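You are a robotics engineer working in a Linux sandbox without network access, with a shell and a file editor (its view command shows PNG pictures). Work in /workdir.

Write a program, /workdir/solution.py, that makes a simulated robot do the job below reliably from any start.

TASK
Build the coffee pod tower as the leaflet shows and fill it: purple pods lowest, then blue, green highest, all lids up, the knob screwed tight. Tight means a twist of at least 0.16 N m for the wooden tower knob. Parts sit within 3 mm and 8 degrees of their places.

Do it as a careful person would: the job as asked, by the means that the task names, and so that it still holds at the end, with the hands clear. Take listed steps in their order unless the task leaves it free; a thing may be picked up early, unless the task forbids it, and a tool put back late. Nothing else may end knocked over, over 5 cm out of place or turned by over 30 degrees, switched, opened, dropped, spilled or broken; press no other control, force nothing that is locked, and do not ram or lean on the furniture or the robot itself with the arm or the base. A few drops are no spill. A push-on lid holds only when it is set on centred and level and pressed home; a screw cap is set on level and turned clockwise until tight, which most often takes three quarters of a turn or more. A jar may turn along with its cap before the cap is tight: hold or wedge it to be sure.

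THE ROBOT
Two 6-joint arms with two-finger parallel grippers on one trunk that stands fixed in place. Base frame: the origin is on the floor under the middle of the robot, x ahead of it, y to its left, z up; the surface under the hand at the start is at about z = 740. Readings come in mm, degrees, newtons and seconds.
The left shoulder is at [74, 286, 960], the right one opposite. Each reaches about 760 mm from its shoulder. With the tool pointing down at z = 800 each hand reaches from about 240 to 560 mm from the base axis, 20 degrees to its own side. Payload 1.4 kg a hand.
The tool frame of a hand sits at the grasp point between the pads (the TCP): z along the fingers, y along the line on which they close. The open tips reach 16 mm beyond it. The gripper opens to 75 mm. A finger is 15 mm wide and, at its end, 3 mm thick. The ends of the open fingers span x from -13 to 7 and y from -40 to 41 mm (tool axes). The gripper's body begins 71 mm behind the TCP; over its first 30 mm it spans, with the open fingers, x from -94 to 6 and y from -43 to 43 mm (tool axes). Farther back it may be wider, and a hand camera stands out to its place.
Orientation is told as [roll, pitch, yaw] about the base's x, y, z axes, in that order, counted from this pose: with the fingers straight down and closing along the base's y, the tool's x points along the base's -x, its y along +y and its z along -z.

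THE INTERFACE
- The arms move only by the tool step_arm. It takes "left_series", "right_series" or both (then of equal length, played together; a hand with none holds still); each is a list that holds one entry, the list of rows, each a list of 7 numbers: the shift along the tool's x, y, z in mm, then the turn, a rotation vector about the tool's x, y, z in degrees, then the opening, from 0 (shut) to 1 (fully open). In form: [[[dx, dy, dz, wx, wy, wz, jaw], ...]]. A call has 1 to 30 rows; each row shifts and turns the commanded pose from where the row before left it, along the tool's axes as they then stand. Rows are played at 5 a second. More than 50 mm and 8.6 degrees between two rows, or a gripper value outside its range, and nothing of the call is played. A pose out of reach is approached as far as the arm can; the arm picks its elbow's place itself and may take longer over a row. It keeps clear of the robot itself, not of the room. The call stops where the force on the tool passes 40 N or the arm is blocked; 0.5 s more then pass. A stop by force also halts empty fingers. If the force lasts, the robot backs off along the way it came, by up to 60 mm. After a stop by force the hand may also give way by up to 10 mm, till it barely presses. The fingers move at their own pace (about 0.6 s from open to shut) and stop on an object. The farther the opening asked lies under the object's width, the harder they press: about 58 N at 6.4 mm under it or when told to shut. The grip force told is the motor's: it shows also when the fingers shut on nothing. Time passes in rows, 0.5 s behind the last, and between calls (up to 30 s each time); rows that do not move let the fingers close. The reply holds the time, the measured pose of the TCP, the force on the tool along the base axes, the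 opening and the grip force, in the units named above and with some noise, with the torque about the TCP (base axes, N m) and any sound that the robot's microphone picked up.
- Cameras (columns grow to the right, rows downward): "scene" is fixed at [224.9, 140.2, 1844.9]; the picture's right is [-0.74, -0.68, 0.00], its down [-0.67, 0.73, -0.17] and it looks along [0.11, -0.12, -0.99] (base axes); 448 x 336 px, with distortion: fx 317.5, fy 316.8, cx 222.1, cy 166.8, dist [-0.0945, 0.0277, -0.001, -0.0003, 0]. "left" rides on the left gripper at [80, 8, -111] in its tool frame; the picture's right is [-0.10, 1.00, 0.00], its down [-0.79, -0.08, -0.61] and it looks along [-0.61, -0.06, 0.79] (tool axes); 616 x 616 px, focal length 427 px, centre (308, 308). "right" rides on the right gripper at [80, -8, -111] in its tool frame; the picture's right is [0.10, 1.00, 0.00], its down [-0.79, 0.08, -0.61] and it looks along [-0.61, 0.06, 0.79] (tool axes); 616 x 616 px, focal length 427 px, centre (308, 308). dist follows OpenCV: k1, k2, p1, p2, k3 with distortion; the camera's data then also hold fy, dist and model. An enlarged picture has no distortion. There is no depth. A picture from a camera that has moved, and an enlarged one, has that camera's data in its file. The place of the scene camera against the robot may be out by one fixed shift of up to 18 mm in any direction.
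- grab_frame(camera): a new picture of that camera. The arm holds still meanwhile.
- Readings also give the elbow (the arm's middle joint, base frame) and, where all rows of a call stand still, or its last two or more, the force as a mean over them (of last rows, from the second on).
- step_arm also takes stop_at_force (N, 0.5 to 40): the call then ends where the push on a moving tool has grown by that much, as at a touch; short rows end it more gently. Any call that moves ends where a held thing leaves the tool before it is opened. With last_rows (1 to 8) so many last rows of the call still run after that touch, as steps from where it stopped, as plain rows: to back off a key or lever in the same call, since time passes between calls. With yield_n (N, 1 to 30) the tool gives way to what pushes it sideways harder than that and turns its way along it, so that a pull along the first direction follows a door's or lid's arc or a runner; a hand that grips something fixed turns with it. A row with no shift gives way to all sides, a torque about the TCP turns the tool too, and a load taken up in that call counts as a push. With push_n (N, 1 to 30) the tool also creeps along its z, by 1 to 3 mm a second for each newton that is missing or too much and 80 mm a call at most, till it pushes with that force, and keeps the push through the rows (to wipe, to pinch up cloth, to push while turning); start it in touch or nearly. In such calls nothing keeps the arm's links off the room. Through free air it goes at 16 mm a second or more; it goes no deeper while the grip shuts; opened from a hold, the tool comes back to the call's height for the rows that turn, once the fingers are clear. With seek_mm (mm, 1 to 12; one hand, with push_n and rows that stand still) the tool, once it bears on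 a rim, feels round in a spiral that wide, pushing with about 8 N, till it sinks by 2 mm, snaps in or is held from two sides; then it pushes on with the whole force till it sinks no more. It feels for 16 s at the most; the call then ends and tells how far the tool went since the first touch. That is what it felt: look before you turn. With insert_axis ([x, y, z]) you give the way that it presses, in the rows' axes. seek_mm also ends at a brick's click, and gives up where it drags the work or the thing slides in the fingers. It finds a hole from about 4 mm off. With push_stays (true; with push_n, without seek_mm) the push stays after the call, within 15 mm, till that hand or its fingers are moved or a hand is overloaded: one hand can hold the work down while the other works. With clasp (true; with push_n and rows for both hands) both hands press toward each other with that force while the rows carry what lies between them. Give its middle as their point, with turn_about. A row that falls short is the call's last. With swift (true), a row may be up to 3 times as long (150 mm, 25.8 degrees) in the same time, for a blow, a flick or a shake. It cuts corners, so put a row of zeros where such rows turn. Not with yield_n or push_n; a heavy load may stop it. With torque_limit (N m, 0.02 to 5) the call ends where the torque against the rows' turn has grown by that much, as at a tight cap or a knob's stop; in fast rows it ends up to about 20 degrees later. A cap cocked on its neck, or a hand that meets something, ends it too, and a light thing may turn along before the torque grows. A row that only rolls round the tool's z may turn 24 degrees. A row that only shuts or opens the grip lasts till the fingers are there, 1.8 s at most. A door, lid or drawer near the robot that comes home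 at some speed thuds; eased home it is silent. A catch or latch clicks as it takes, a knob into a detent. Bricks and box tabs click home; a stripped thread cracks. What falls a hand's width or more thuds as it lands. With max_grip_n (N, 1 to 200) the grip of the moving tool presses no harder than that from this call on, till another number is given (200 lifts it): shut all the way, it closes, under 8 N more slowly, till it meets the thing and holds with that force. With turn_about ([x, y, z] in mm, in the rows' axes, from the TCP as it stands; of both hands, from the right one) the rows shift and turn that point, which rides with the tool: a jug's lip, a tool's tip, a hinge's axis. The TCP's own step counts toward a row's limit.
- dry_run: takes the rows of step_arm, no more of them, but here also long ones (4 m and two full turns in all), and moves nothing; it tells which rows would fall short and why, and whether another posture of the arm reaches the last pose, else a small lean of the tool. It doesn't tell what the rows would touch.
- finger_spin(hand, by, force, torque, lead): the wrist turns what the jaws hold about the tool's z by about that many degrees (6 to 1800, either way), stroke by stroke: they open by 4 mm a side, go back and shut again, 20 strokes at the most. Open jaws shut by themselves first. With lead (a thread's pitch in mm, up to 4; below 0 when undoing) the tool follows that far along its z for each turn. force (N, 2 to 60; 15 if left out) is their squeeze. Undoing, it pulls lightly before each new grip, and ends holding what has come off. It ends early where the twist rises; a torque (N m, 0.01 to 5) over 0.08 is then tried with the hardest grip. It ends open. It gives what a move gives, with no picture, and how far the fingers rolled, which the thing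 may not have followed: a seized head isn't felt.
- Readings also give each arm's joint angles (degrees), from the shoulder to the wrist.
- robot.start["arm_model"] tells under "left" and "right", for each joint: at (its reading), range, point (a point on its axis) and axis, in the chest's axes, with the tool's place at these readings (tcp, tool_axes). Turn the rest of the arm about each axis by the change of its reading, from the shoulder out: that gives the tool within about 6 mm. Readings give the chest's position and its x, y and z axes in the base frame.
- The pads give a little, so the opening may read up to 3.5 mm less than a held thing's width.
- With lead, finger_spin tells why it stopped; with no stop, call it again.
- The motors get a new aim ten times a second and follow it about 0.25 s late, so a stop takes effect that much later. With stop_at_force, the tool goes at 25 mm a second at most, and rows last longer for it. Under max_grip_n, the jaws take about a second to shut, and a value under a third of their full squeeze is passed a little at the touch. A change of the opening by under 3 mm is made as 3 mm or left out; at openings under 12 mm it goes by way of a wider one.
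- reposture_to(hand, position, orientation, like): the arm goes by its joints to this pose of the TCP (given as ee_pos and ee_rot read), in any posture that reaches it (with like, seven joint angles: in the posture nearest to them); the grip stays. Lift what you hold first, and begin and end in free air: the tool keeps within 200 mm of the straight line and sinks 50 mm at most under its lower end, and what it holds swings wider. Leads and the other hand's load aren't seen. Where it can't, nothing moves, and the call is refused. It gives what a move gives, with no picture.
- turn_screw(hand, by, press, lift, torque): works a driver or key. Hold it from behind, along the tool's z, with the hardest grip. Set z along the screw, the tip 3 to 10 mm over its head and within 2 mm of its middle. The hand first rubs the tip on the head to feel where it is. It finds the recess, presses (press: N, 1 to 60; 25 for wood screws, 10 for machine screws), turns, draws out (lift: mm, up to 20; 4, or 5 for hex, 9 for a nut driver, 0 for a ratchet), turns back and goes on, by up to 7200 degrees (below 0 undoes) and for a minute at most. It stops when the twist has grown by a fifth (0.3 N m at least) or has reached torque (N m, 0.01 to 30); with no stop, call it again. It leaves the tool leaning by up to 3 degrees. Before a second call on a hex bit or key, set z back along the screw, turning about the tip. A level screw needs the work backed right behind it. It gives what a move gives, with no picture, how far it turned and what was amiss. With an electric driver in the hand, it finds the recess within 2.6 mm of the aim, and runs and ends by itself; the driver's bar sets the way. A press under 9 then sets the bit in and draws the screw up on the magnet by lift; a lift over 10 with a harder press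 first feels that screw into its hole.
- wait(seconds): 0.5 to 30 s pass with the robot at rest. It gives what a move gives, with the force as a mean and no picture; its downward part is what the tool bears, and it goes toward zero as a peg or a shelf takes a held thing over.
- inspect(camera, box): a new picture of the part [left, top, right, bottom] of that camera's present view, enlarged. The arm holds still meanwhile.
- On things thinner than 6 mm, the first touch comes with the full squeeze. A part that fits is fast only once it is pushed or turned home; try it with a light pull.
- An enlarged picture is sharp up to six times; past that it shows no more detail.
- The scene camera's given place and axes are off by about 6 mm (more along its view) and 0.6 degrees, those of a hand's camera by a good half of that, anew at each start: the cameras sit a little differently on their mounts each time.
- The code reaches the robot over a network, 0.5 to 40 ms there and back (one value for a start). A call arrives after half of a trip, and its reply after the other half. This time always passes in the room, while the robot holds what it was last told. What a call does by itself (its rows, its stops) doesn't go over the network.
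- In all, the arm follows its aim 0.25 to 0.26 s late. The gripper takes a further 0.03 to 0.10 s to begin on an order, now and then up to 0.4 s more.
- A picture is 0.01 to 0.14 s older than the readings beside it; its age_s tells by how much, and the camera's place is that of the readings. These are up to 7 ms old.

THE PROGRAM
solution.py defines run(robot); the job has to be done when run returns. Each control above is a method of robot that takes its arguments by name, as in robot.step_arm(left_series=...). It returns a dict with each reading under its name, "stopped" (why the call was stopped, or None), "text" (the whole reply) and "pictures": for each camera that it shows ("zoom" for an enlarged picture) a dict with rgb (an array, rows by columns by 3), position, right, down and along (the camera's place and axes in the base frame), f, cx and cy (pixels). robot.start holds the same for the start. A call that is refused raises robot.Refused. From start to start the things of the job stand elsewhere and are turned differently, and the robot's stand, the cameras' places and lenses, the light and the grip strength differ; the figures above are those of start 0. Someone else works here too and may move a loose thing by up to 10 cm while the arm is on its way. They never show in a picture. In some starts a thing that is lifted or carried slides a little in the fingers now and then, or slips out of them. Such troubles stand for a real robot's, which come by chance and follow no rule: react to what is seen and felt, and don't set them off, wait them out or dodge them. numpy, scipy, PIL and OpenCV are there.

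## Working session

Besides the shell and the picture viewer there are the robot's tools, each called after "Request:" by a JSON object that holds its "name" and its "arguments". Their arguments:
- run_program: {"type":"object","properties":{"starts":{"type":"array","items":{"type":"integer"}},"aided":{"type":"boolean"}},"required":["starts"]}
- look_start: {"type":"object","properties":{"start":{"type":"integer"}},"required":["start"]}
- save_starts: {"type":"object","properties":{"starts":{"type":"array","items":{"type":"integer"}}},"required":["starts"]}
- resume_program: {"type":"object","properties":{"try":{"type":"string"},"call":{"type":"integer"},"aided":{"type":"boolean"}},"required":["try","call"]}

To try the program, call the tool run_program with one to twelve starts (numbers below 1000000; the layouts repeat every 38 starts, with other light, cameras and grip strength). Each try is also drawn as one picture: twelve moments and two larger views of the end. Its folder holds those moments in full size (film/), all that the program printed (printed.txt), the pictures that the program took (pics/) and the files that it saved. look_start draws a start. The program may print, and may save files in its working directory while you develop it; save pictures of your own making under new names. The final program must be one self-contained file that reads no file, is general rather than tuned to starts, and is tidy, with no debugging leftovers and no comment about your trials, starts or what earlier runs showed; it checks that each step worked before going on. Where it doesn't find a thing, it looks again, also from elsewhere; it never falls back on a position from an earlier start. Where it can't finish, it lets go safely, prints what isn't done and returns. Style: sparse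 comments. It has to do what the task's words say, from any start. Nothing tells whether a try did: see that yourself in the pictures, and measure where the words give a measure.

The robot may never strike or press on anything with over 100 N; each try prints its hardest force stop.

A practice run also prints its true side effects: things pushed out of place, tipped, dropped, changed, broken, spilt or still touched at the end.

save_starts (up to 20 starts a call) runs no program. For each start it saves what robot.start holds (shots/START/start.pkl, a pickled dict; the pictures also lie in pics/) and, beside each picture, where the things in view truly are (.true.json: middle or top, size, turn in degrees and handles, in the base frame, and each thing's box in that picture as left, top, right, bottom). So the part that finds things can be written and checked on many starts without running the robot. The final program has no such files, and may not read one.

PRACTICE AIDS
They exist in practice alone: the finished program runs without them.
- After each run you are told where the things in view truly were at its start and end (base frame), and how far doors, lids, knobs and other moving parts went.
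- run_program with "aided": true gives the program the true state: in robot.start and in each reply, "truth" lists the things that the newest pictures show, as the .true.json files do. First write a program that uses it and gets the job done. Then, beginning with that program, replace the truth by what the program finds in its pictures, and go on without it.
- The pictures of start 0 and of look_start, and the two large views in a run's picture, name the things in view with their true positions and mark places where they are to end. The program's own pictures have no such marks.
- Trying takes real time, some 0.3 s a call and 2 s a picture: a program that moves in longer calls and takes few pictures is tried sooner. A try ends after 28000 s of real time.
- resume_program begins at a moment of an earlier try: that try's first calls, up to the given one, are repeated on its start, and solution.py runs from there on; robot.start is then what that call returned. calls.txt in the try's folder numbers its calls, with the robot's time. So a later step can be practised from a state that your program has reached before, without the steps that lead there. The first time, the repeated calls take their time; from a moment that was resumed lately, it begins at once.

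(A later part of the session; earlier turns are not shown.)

```bash
cd /workdir && cat src/d_see.py
```

```text
AREA = np.array([[130., -580.], [790., 840.]])
HUES = {'purple': 277., 'blue': 211., 'green': 138.}
RISE, FALL, EDGE, RIDGE = range(4)
SEAT, DISC, RING, PRINT = 50.1, 4., 12.8, 20.35
TIP, POST = TABLE + 222, 9.9
ROUND = heading(np.arange(0, 360, 5))
# Radius and height of the circle by which each kind is spotted.
MARK = {'pod': (PRINT, 45), 'sleeve': (8.75, 40), 'washer': (13, 5), 'knob': (16.5, 21), 'disc': (74, 4), 'ring': (21.3, RING)}
# Circles on which a kind's colour is read, and its range of hue, saturation and value.
PAINT = {
    'pod': ((17, 18, 23), 45, (100, .07, .3), (310, 1, 1)),
    'sleeve': ((8.75,), 40, (0, 0, .45), (360, .42, 1)),
    'washer': ((7, 9, 11), 8, (32, .35, .25), (66, 1, 1)),
    'knob': ((4, 8, 12), 30, (4, .17, .12), (34, .8, .72)),
    'tier': ((28, 40, 52, 64), DISC, (0, 0, 0), (360, .3, .62)),
    'foot': ((28, 40, 52, 64), 9, (0, 0, 0), (360, .3, .62)),
}
# How far a fit may shift (mm) and turn (degrees) a thing that stands on the table.
LOOSE = {
    'pod': (3, 3, .5, 1, 1, .01), 'sleeve': (3, 3, .15, .3, .3, .01), 'washer': (3, 3, .15, .7, .7, .01),
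    'knob': (3, 3, .15, 3, 3, .01), 'tier': (3, 3, .5, .1, .1, 5), 'foot': (3, 3, .3, .05, .05, .01),
}
CLOSE = {kind: (4, 4, 1.5) + spread[3:] for kind, spread in LOOSE.items()} | {'tier': (4, 4, 2, .4, .4, 4)}


def seats(tier, h=0.):
    return tier.p + (SEAT * heading(np.arange(45, 360, 90)) + h * UP) @ tier.R.T


def contour(thing, eye):
    """Points, tangents, outward directions and sorts of the edges that show from eye, in the thing's frame."""
    eye = (eye - thing.p) @ thing.R
    parts = []

    def circle(middle, r, count, sort, side=0):
        out = heading(np.arange(count) * 360 / count)
        facing = out @ (eye - middle) / max(eye[2] - middle[2], apart(eye, middle))
        keep = (eye[2] > middle[2] + .15 * apart(eye, middle)) & ((facing > .25) if side > 0 else (facing < -.12) if side else np.ones(count, bool))
        parts.append((middle + r * out[keep], np.cross(UP, out[keep]), out[keep], np.full(keep.sum(), sort)))

    def flanks(middle, r, heights):
        if apart(eye, middle) > max(eye[2], 2 * r):
            out = np.repeat(heading(bearing(eye - middle) + deg(np.arccos(r / apart(eye, middle))) * np.array([1, -1])), len(heights), 0)
            parts.append((middle + r * out + np.tile(heights, 2)[:, None] * UP, 0 * out + UP, out, np.full(len(out), RISE)))

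    def outline(profile, count, sort):
        skin = np.concatenate([r * ROUND + h * UP for r, h in profile])
        middle = skin.mean(0)
        axes = np.linalg.svd((middle - eye)[None])[2]
        rays = (skin - eye) @ axes.T
        flat = np.float32(rays[:, 1:] / np.abs(rays[:, :1]))
        hull = cv2.convexHull(flat, returnPoints=False)[:, 0]
        hull = np.append(hull, hull[0])
        run = np.append(0, np.cumsum(norm(np.diff(flat[hull], axis=0), axis=1)))
        t = np.arange(count) * run[-1] / count
        points, ahead, behind = (np.stack([np.interp((t + d) % run[-1], run, c) for c in skin[hull].T], 1) for d in np.array([0, .2, -.2]) * t[1])
        along = (ahead - behind) / norm(ahead - behind, axis=1, keepdims=True)
        parts.append((points, along, (points - middle) / norm(points - middle, axis=1, keepdims=True), np.full(count, sort)))

    top = thing.height * UP
    if thing.kind == 'pod':
        circle(top, PRINT, 64, RIDGE)
        outline([(17.6, .5), (25.5, 44), (25.5, 45)], 40, EDGE)
    elif thing.kind == 'sleeve':
        circle(top, 7.5, 28, RISE)
        circle(top, 10, 28, FALL)
        outline(SHAPE['sleeve'], 36, EDGE)
    elif thing.kind == 'washer':
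        outline([(12.1, 0), (13, .9), (13, 7.1), (12.1, 8)], 48, EDGE)
        circle(top, 5, 12, EDGE)
    elif thing.kind == 'knob':
        outline(SHAPE['knob'][1:], 56, EDGE)
        circle(top, SHAPE['knob'][-1][0], 40, EDGE, 1)
    elif thing.kind == 'foot':
        outline([(74, 0), (74, 9)], 90, RISE)
        circle(15 * UP, 13, 32, FALL)
    else:
        outline([(73.4, 0), (74, .6), (74, DISC - .6), (73.4, DISC)], 90, RISE)
        rings = SEAT * heading(np.arange(45, 360, 90))
        for seat in rings:
            circle(seat + RING * UP, 20, 36, RISE, -1)
            circle(seat + 13.2 * UP, 22.9, 30, FALL, 1)
            circle(seat + 3.8 * UP, 22.9, 30, RISE, 1)
            flanks(seat, 22.9, np.linspace(5.5, 10.5, 5))
        circle(21.5 * UP, 11.05, 24, FALL, 1)
        flanks(0 * UP, 10.8, np.linspace(6, 19, 8))
        parts = [np.concatenate(part) for part in zip(*parts)]
        points, free = parts[0], True
        sight = eye - points
        for middle, r, h in [(seat, 22.9, 13.6) for seat in rings] + [(0 * UP, 11, 22.4)]:
            t = ((middle - points)[:, :2] * sight[:, :2]).sum(1) / apart(eye, points) ** 2
            t = np.clip(t, 0, np.maximum(h - points[:, 2], 0) / sight[:, 2])
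            free &= (apart(points + t[:, None] * sight, middle) > r + 1.2) | (apart(points, middle) < r + .1)
        return [part[free] for part in parts]
    return [np.concatenate(part) for part in zip(*parts)]


def votes(feature, valid, radius, blur, level, ridge=False):
    """How well each pixel is the middle of a circle that is higher inside, or of a bright ring."""
    feature = cv2.GaussianBlur(feature, (0, 0), blur)
    valid = cv2.erode(np.uint8(valid), np.ones((int(3 * blur) * 2 + 1,) * 2, np.uint8)).astype(np.float32)
    gy, gx = np.gradient(feature * blur / level)
    if ridge:
        (gxy, gxx), gyy = np.gradient(gx * blur), np.gradient(gy * blur, axis=0)
    pad, (rows, columns) = int(radius) + 1, feature.shape
    score, count = np.zeros((2, rows + 2 * pad, columns + 2 * pad), np.float32)
    for c, s, _ in np.float32(heading(np.arange(0, 180, 15))):
        if ridge:
            main = gxx * -(c * c) - gxy * (2 * c * s) - gyy * (s * s)
            cross = gxx + gyy + main
        else:
            main, cross = gx * -c - gy * s, gy * c - gx * s
        vote = valid * main / np.sqrt(1 + main * main + 4 * cross * cross)
        for side in (1, -1):
            x, y = (pad - side * int(round(radius * t)) for t in (c, s))
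            score[y:y + rows, x:x + columns] += vote if ridge or side > 0 else -vote
            count[y:y + rows, x:x + columns] += valid
    return (score / np.maximum(count, 16))[pad:-pad, pad:-pad]


class View:
    def __init__(self, arm, picture, things=()):
        self.arm, self.q, self.opening, self.things = arm, arm.joints(), arm.opening(), list(things)
        self.image = cv2.GaussianBlur(picture['rgb'].astype(np.float32), (0, 0), .7)
        self.f, self.c = picture['f'], np.array([picture['cx'], picture['cy']]) - .5
        self.settle()

    def settle(self):
        """Takes over the arm's present calibration."""
        self.p, self.R = self.arm.eye(self.q)
        p, R = self.arm.tool(self.q)
        fingers = hand_points(self.opening, self.arm.side)[0]
        plate = block((-60, 8), (-200, 200), (-66, -60), step=400)
        self.free = np.ones(self.image.shape[:2], np.float32)
        self.free[:2] = self.free[:, :2] = self.free[:, -2:] = 0
        for part in (fingers[fingers[:, 1] > 0], fingers[fingers[:, 1] < 0], plate):
            self.hide(p + part @ R.T, 3 if self.arm.fitted else 10)
        self.free[int(self.project(p + R @ [8, 0, -60])[1]):] = 0

    def hide(self, points, margin=3):
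        if ((points - self.p) @ self.R[:, 2]).min() > 5:
            hull = cv2.convexHull(np.int32(self.project(points)))
            cv2.fillConvexPoly(self.free, hull, 0)
            cv2.polylines(self.free, [hull], True, 0, 2 * margin)

    def project(self, points):
        local = (points - self.p) @ self.R
        return self.f * local[..., :2] / np.maximum(local[..., 2:], 1) + self.c

    def ray(self, uv):
        """Unit direction in the camera's axes."""
        ray = np.append((uv - self.c) / self.f, 1)
        return ray / norm(ray)

    def sample(self, uv, image=None):
        uv = np.float32(uv).reshape(-1, uv.shape[-2], 2)
        return cv2.remap(self.image if image is None else image, uv, None, cv2.INTER_LINEAR)

    def shows(self, points):
        return self.sample(self.project(points), self.free)[0] > .99

    def flat(self, low, high, step):
        """The picture laid onto the level rectangle from low to high, and where that is good."""
        K = np.array([[self.f, 0, self.c[0]], [0, self.f, self.c[1]], [0, 0, 1]])
        H = K @ self.R.T @ np.array([[step, 0, 0], [0, step, 0], low - self.p]).T
        size = tuple(int(n) for n in (high - low)[:2] / step)
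        image, free = (cv2.warpPerspective(layer, H, size, flags=cv2.INTER_LINEAR | cv2.WARP_INVERSE_MAP) for layer in (self.image, self.free))
        x, y = np.ogrid[:size[0], :size[1]]
        ahead = H[2, 0] * x + H[2, 1] * y + H[2, 2] > 0
        near = np.hypot(low[0] + step * x - self.p[0], low[1] + step * y - self.p[1]) < 1.9 * (self.p[2] - low[2])
        return image, (free > .99) & (ahead & near).T

    def spot(self, kind, base=TABLE + 2, near=None, within=120., least=.42):
        """Places at which the round mark of an upright thing of this kind seems to show, the best first."""
        radius, height = MARK[kind]
        step = 2.5 if kind == 'disc' else 1.4 if radius > 12 else 1.
        grid = np.stack(np.meshgrid(*(np.arange(a, b, 20) for a, b in AREA.T), base + height), -1).reshape(-1, 3)
        grid = grid[self.shows(grid) & (apart(grid, self.p) < 1.8 * (self.p[2] - base - height))]
        if near is not None:
            grid = grid[apart(grid, near) < within + radius + 15]
        if not len(grid):
            return []
        low, high = grid.min(0) - [30, 30, 0], grid.max(0) + 30
        image, valid = self.flat(low, high, step)
        red, green, blue = np.moveaxis(np.log(image + 10), -1, 0)
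        if kind in ('pod', 'sleeve', 'ring'):
            score = votes(np.minimum(np.minimum(red, green), blue), valid, radius / step, 1.2, .012, True)
        elif kind == 'washer':
            score = votes(green - blue, valid, radius / step, 1.5, .05)
        else:
            score = votes(-red - green, valid, radius / step, 1.6, .09)
        size = int(radius / step) | 1
        rows, columns = np.nonzero((score > least) & (score == cv2.dilate(score, np.ones((size, size), np.uint8))))
        found = [(score[i, j], at(low + [step * j, step * i, 0], base)) for i, j in zip(rows, columns)]
        return [p for _, p in sorted(found, key=lambda f: -f[0]) if near is None or apart(p, near) < within][:30]

    def covered(self, points, owner):
        """Which of the owner's points lie behind other things."""
        hidden = np.zeros(len(points), bool)
        for thing in self.things:
            if thing.same(owner) or apart(thing.p, owner.p) > thing.radius + owner.radius + apart(owner.p, self.p):
                continue
            radii, heights = np.transpose(SHAPE[thing.kind])
            h = np.arange(1, thing.height + .1, 3.5)
            local, eye = (points - thing.p) @ thing.R, (self.p - thing.p) @ thing.R
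            t = (h - local[:, 2:]) / (eye[2] - local[:, 2:])
            off = np.hypot(*(local[:, k:k + 1] + t * (eye[k] - local[:, k:k + 1]) for k in (0, 1)))
            hidden |= ((t > .01) & (t < 1) & (off < np.interp(h, heights, radii) + 1)).any(1)
        return hidden

    def edges(self, thing, reach):
        """The thing's contour points, and for each the nearest strong edge across it."""
        local, along, out, sort = contour(thing, self.p)
        points = thing.p + local @ thing.R.T
        uv = self.project(points)
        normal = (self.project(points + .1 * along @ thing.R.T) - uv)[:, ::-1] * [1, -1]
        normal /= norm(normal, axis=1, keepdims=True) + 1e-9
        normal *= np.sign(((self.project(points + .1 * out @ thing.R.T) - uv) * normal).sum(1, keepdims=True))
        t = np.arange(-reach - 2.5, reach + 2.51, .5)
        lines = uv[:, None] + t[:, None] * normal[:, None]
        colours, free = self.sample(lines), self.sample(lines, self.free) > .99
        shown = free[:, len(t) // 2 - 4:len(t) // 2 + 5].all(1) & ~self.covered(points, thing)
        slope, white = colours[:, 7:-3] - colours[:, 3:-7], colours.min(2)
        ridge = 2 * white[:, 5:-5] - white[:, :-10] - white[:, 10:]
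        reply = np.choose(sort[:, None], [slope.mean(2), -slope.mean(2), norm(slope, axis=2) / 1.7, ridge]) * free[:, 5:-5]
        t, each = t[5:-5], np.arange(len(uv))
        peaks = np.where((reply[:, 1:-1] >= reply[:, :-2]) & (reply[:, 1:-1] > reply[:, 2:]), reply[:, 1:-1], 0)
        k = (peaks * np.exp(-(t[1:-1] / reach) ** 2)).argmax(1) + 1
        a, b, c = (reply[each, k + d] for d in (-1, 0, 1))
        offset = t[k] + np.clip(.25 * (a - c) / np.minimum(a - 2 * b + c, -1e-6), -.5, .5)
        return points, uv + offset[:, None] * normal, normal, shown, shown & (peaks[each, k - 1] > 4.5), offset, sort

    def fit(self, things, spread, reaches=(5, 3, 2)):
        """The things moved as one onto their edges; spread tells how far they may shift (mm) and turn (degrees)."""
        pivot, moved = things[-1].point(things[-1].height), np.zeros(6)
        weights = np.diag(1 / np.square(np.array(spread, float)))

        def placed():
            R = spin(moved[3:])
            return [thing.moved(pivot + moved[:3] + R @ (thing.p - pivot), R @ thing.R) for thing in things]

        for reach in reaches:
            points, found, normal, _, good, _, sort = (np.concatenate(part) for part in zip(*(self.edges(thing, reach) for thing in placed())))
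            if good.sum() < 8:
                break
            local, found, normal = (points[good] - pivot - moved[:3]) @ spin(moved[3:]), found[good], normal[good]
            trust = np.where(sort[good] == EDGE, 1., 2.5)
            for _ in range(4):
                arms = local @ spin(moved[3:]).T
                points = pivot + moved[:3] + arms
                miss = ((self.project(points) - found) * normal).sum(1)
                seen = (points - self.p) @ self.R
                pull = self.f * np.c_[normal / seen[:, 2:], -(normal * seen[:, :2]).sum(1) / seen[:, 2] ** 2] @ self.R.T
                slopes = np.c_[pull, rad(np.cross(arms, pull))]
                weight = trust / (1 + (miss / (reach / 4)) ** 2)
                moved -= np.linalg.solve(slopes.T @ (slopes * weight[:, None]) + weights, slopes.T @ (weight * miss) + weights @ moved)
        return placed()

    def hue(self, thing):
        """The thing's hue in the picture, or None if its colour doesn't suit its kind."""
        radii, height, low, high = PAINT[thing.kind]
        points = thing.p + np.concatenate([r * heading(np.arange(0, 360, 15)) + height * UP for r in radii]) @ thing.R.T
        colours = self.sample(self.project(points))[0][self.shows(points) & ~self.covered(points, thing)]
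        if len(colours) > 5:
            hsv = cv2.cvtColor(np.median(colours, 0)[None, None] / 255, cv2.COLOR_RGB2HSV)[0, 0]
            if (hsv >= low).all() and (hsv <= high).all():
                return hsv[0]

    def match(self, thing):
        """The share of the thing's contour that is in view, and how well that part agrees with the picture."""
        _, _, _, shown, good, offset, sort = self.edges(thing, 3)
        hit = good & (np.abs(offset) < .9)
        share = np.mean([hit[sort == k].sum() / max(shown[sort == k].sum(), 8) for k in np.unique(sort)])
        return shown.mean(), share * (self.hue(thing) is not None)

    def follow(self, thing, spread, tries=((7, 4, 2), (15, 11, 7, 4, 3, 2))):
        """The thing where it shows near its expected place, with the share in view and the match."""
        results = [(thing, 0., 0.)]
        for reaches in tries:
            if results[-1][2] < .7 and self.shows(thing.skin()).any():
                fitted, = self.fit([thing], spread, reaches)
                results.append((fitted, *self.match(fitted)))
        return max(results[::-1], key=lambda result: result[2])

    def post(self, foot, low):
        """The level direction across the line of sight, and how far along it the post shows beside its place."""
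        across = np.cross(UP, foot.p - self.p) / apart(foot.p, self.p)
        offsets, heights = np.arange(-26, 26.1, .2), np.arange(max(low + 6, TIP - 110), TIP - 33)
        uv = self.project(at(foot.p, 0) + offsets[:, None] * across + heights[:, None, None] * UP)
        strip, free = self.sample(uv), self.sample(uv, self.free) > .99
        free = free[:, 3:] & free[:, :-3]
        edges = (np.sqrt(norm(strip[:, 3:] - strip[:, :-3], axis=2)) * free).sum(0) / np.maximum(free.sum(0), 12)
        offsets, sides = offsets[:-3] + .3, np.abs(across @ foot.R)
        halves = 4.35 * sides.sum() + .6 * sides.max() + np.arange(-.3, .31, .1)
        pairs = np.array([[np.interp(offsets + s * half, offsets, edges, 0, 0) for s in (-1, 1)] for half in halves])
        scores = (pairs.min(1) + .3 * pairs.max(1)).max(0) / 1.3
        if scores.max() < 1.5 * np.median(edges[free.any(0)]):
            raise Trouble('the post does not show')
        return across, offsets[scores.argmax()]

    def guesses(self, kind, base, near, within):
        if kind not in ('tier', 'foot'):
            return [Thing(kind, p) for p in self.spot(kind, base, near, within)]
        found = []
        for p in self.spot('disc', base, near, within):
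            if self.hue(Thing(kind, p)) is not None:
                rings = [ring for ring in self.spot('ring', base, p, 58, .5) if apart(ring, p) > 42]
                if kind == 'tier' and len(rings) > 1:
                    yaw = bearing(heading(4 * bearing(np.array(rings[:4]) - p)).sum(0)) / 4 - 45
                    found.append(Thing(kind, p, turn(2, rad(yaw))))
                elif kind == 'foot' and len(rings) < 2:
                    found.append(Thing(kind, p))
        return found

    def find(self, kind, base=TABLE + 2, near=None, within=120.):
        """The upright things of this kind that clearly show."""
        spread = LOOSE[kind] if self.arm.fitted else (6, 6, 12, 4, 4, 5)
        found = []
        for guess in self.guesses(kind, base, near, within):
            if self.hue(guess) is not None:
                thing, = self.fit([guess], spread)
                seen, share = self.match(thing)
                if seen > .45 and share > .66 and all(apart(thing.p, other.p) > thing.radius for other in found):
                    if kind == 'pod':
                        thing.colour = min(HUES, key=lambda name: abs(HUES[name] - self.hue(thing)))
                    found.append(thing)
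        return found
```

```bash
cd /workdir && cat src/e_map.py
```

```text
STEPS = [name for colour in HUES for name in ('tier', *4 * [f'{colour} pod'], 'sleeve')] + ['washer', 'knob']
PARTS = ['foot'] + STEPS


class Survey:
    """Works out from many pictures both where things stand and how the arms differ from their readings."""

    def __init__(self, arms):
        self.arms, self.views, self.marks = arms, [], []

    def add(self, view):
        """Notes what shows in the view; view.things tells what is expected."""
        found = [thing for kind in SHAPE for thing in view.find(kind)]
        for thing in view.things:
            if not any(thing.same(other) for other in found):
                fitted, seen, share = view.follow(thing, CLOSE[thing.kind])
                if seen > .5 and share > .66:
                    found.append(fitted)
        view.found = [thing.seen_from(view.p, view.R) for thing in found]
        for thing in view.found:
            height = {'tier': RING, 'foot': 12, 'knob': 21}.get(thing.kind, thing.height)
            for p in seats(thing, RING) if thing.kind == 'tier' else [thing.point(height)]:
                self.marks.append((len(self.views), str(thing), height, p / norm(p)))
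        self.views.append(view)

    def review(self):
        """Goes through all the pictures again with the present calibration."""
        views, self.views, self.marks = self.views, [], []
        for view in views:
            self.add(view)

    def rays(self, xs):
        """Origin and direction of each mark's line of sight, with these calibrations."""
        index, _, _, rays = zip(*self.marks)
        p, R = np.zeros((len(self.views), 3)), np.zeros((len(self.views), 3, 3))
        for arm, x in zip(self.arms, xs):
            own = [k for k, view in enumerate(self.views) if view.arm is arm]
            if own:
                p[own], R[own] = arm.eye(np.array([self.views[k].q for k in own]), x)
        return p[list(index)], np.einsum('nij,nj->ni', R[list(index)], np.array(rays))

    def places(self, xs):
        p, d = self.rays(xs)
        z = TABLE + 3 + np.array([mark[2] for mark in self.marks])
        return p + d * ((z - p[:, 2]) / d[:, 2])[:, None]

    def alike(self):
        index, names = (np.array([mark[k] for mark in self.marks]) for k in (0, 1))
        return (names[:, None] == names) & (index[:, None] != index)

    def sides(self):
        return np.array([self.views[mark[0]].arm.side for mark in self.marks])

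    def search(self, pairs, which, values):
        """Tries values for some of the joint offsets, and keeps those with which the pairs of marks agree best."""
        x = np.array([arm.x for arm in self.arms])
        places = self.places(x)
        i, j = np.nonzero(np.triu(self.alike() & pairs & (apart(places[:, None], places[None]) < 130)))
        trials = np.stack(np.meshgrid(*values), -1).reshape(-1, len(values))
        scores = []
        for x[which] in trials:
            places = self.places(x)
            scores.append(np.exp(-(apart(places[i], places[j]) / 10) ** 2).sum() - .02 * np.square(x[which]).sum())
        x[which] = trials[np.argmax(scores)]
        for arm, part in zip(self.arms, x):
            arm.x = part

    def groups(self, within, together):
        """Rows that tell which marks are one and the same point."""
        places = self.places([arm.x for arm in self.arms])
        sides = self.sides()
        near = self.alike() & (apart(places[:, None], places[None]) < within) & (together | (sides[:, None] == sides))
        rows = []
        while near.any():
            k = near.sum(1).argmax()
            row = near[k] | (np.arange(len(near)) == k)
            near[row], near[:, row] = False, False
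            rows.append(row)
        return np.array(rows)

    def adjust(self, within, together=True, sure=False):
        rows = self.groups(within, together)
        group, used = np.nonzero(rows)
        heights = np.array([self.marks[row.argmax()][2] for row in rows])
        levels, doubt = np.full(len(rows), TABLE + 3), np.full(len(rows), 2.)
        prior, spread = np.tile(Arm.PRIOR, 2), np.tile(Arm.SPREAD, 2)
        ranges = norm(self.places([arm.x for arm in self.arms]) - self.rays([arm.x for arm in self.arms])[0], axis=1)[used]
        error = .25 + ranges / 800

        def misses(x):
            p, d = (part[used] for part in self.rays(x.reshape(2, -1)))
            across = np.eye(3) - d[:, :, None] * d[:, None]
            weighed = across / error[:, None, None] ** 2
            A = np.einsum('gn,nij->gij', rows[:, used] & (group == np.arange(len(rows))[:, None]), weighed) + np.outer(UP, UP) / doubt[:, None, None] ** 2
            b = np.zeros((len(rows), 3))
            np.add.at(b, group, np.einsum('nij,nj->ni', weighed, p))
            points = np.linalg.solve(A, (b + UP * ((levels + heights) / doubt ** 2)[:, None])[..., None])[..., 0]
            return np.einsum('nij,nj->ni', across, points[group] - p), points[:, 2] - heights

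        def residuals(x):
            off, bases = misses(x)
            return np.r_[(off / error[:, None]).ravel(), (bases - levels) / doubt, (x - prior) / spread]

        x, plain = np.concatenate([arm.x for arm in self.arms]), error
        for _ in range(4):
            off, bases = misses(x)
            size = norm(off, axis=1) / plain
            error = plain * np.sqrt(1 + (size / max(1.5, 2 * np.median(size))) ** 2)
            if sure:
                levels = np.where(bases > TABLE + 2, TABLE + 4, TABLE)
                doubt = .4 + np.abs(bases - levels) / 2
            x = least_squares(residuals, x, x_scale=spread, max_nfev=3).x
        for arm, part in zip(self.arms, x.reshape(2, -1)):
            arm.x = part

    def calibrate(self):
        if not self.arms[0].fitted:
            sides, wide, narrow = self.sides(), np.arange(-9, 9.1, 1.5), np.arange(-4, 4.1, .5)
            for k, arm in enumerate(self.arms):
                self.search(np.outer(sides == arm.side, sides == arm.side), np.s_[k, 3:6], [(-2.5, 0, 2.5), wide, wide])
            self.adjust(20, False)
            self.search(sides[:, None] != sides, np.s_[:, 0], [narrow, narrow])
            self.adjust(20)
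        self.adjust(12)
        self.adjust(9, sure=True)
        for arm in self.arms:
            arm.fitted = True
        for view in self.views:
            view.settle()

    def things(self):
        """The parts that the newest pictures bear out best."""
        guesses = []
        for view in self.views[::-1]:
            for thing in view.found:
                thing = thing.set_in(view.p, view.R)
                ray = thing.point(thing.height) - view.p
                p = at(view.p + ray * (TABLE + 3 + thing.height - view.p[2]) / ray[2], TABLE + 3)
                if thing.kind == 'foot':
                    p = at(thing.p, TABLE)
                if not any(str(other) == str(thing) and apart(other.p, p) < 14 for other in guesses):
                    guesses.append(Thing(thing.kind, p, turn(2, rad(bearing(thing.R[:, 0]))), thing.colour))
        scores = []
        for thing in guesses:
            shares, places = [], []
            for view in self.views[::-1]:
                view.things = [other for other in guesses if apart(other.p, thing.p) > other.radius + thing.radius]
                if len(shares) < 5 and apart(view.p, thing.p) < 1.6 * (view.p[2] - TABLE):
                    fitted, seen, share = view.follow(thing, LOOSE[thing.kind])
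                    if seen > .5:
                        shares.append(share)
                        if share > .6:
                            places.append(fitted)
            weights = .65 ** np.arange(len(shares))
            scores.append(weights @ shares / (weights.sum() + .3))
            if places:
                thing.take_pose(places[0])
        things = []
        for k in np.argsort(scores)[::-1]:
            thing = guesses[k]
            free = all(apart(thing.p, other.p) > .7 * (thing.radius + other.radius) for other in things)
            if scores[k] > .33 and free and [str(other) for other in things].count(str(thing)) < PARTS.count(str(thing)):
                things.append(thing)
        return things


class Ground:
    """Finds the two square trays by their colours."""
    STEP, HALF, RIM = 4., 173., 8.

    def __init__(self, views, things):
        low, high = at(AREA[0], TABLE + 2), at(AREA[1], TABLE + 2)
        layers = {}
        for view in views:
            for thing in things:
                view.hide(thing.skin() if thing.kind != 'foot' else thing.p + thing.radius * ROUND, 5)
            image, valid = view.flat(low, high, self.STEP)
            view.settle()
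            layers.setdefault(view.arm, []).append(np.ma.array(np.diff(np.log(image + 8)), mask=~np.dstack([valid, valid])))
        left, right = (np.ma.median(np.ma.array(stack), 0) for stack in layers.values())
        right += np.ma.median((left - right).reshape(-1, 2), 0).filled(0)
        tint = np.ma.mean(np.ma.array([left, right]), 0)
        self.points = low + self.STEP * np.stack([*np.indices(tint.shape[:2])[::-1], np.zeros(tint.shape[:2])], -1)
        outside = np.array([apart(self.points, thing.p) - thing.radius for thing in things])
        misses = []
        for kind in ('pod', 'tier', 'foot'):
            around = outside[[thing.kind == kind for thing in things]].min(0)
            misses.append(norm(tint.data - np.ma.median(tint[(around > 4) & (around < 14)], 0).data, axis=2))
        sort = np.where(np.min(misses, 0) < .15, np.argmin(misses, 0), 2)
        known = ~tint.mask[..., 0]
        self.trays = [self.square(np.float32(known * ((sort == k) - .4)), np.median([thing.p for thing in things if thing.kind == kind], 0))
                      for k, kind in enumerate(('pod', 'tier'))]
        self.front, self.back = (np.min([p[0] for p, _ in self.trays]) + d for d in (-self.HALF, self.HALF))

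    def square(self, member, near):
        offsets = self.STEP * np.moveaxis(np.indices((111, 111))[::-1] - 55, 0, -1)
        turns = turn(2, rad(np.arange(-8, 8.1)))[:, :2, :2]
        scores = []
        for R in turns:
            out = np.abs(offsets @ R).max(-1) - self.HALF
            scores.append(cv2.filter2D(member, -1, -np.tanh(out / 3) * np.exp(-(out / 25) ** 2)) * (apart(self.points, near) < 150))
        k, row, column = np.unravel_index(np.argmax(scores), np.shape(scores))
        return self.points[row, column, :2], turns[k]

    def outside(self, p):
        """How far p lies outside the nearer tray."""
        return np.min([np.abs((p[..., :2] - middle) @ R).max(-1) for middle, R in self.trays], 0) - self.HALF

    def level(self, p):
        return TABLE + 4 * (self.outside(p) < 0)

    def rim(self, p):
        return np.abs(self.outside(p) + self.RIM / 2) - self.RIM / 2

    def room(self, p):
        """Radius of the level ground round p, on a tray or between the two."""
        (right, _), (left, _) = self.trays
        between = np.min([p[..., 0] - self.front + 20, self.back - p[..., 0], p[..., 1] - right[1], left[1] - p[..., 1]], 0)
        return np.where(self.outside(p) < 0, self.rim(p), np.minimum(self.rim(p), between))
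```

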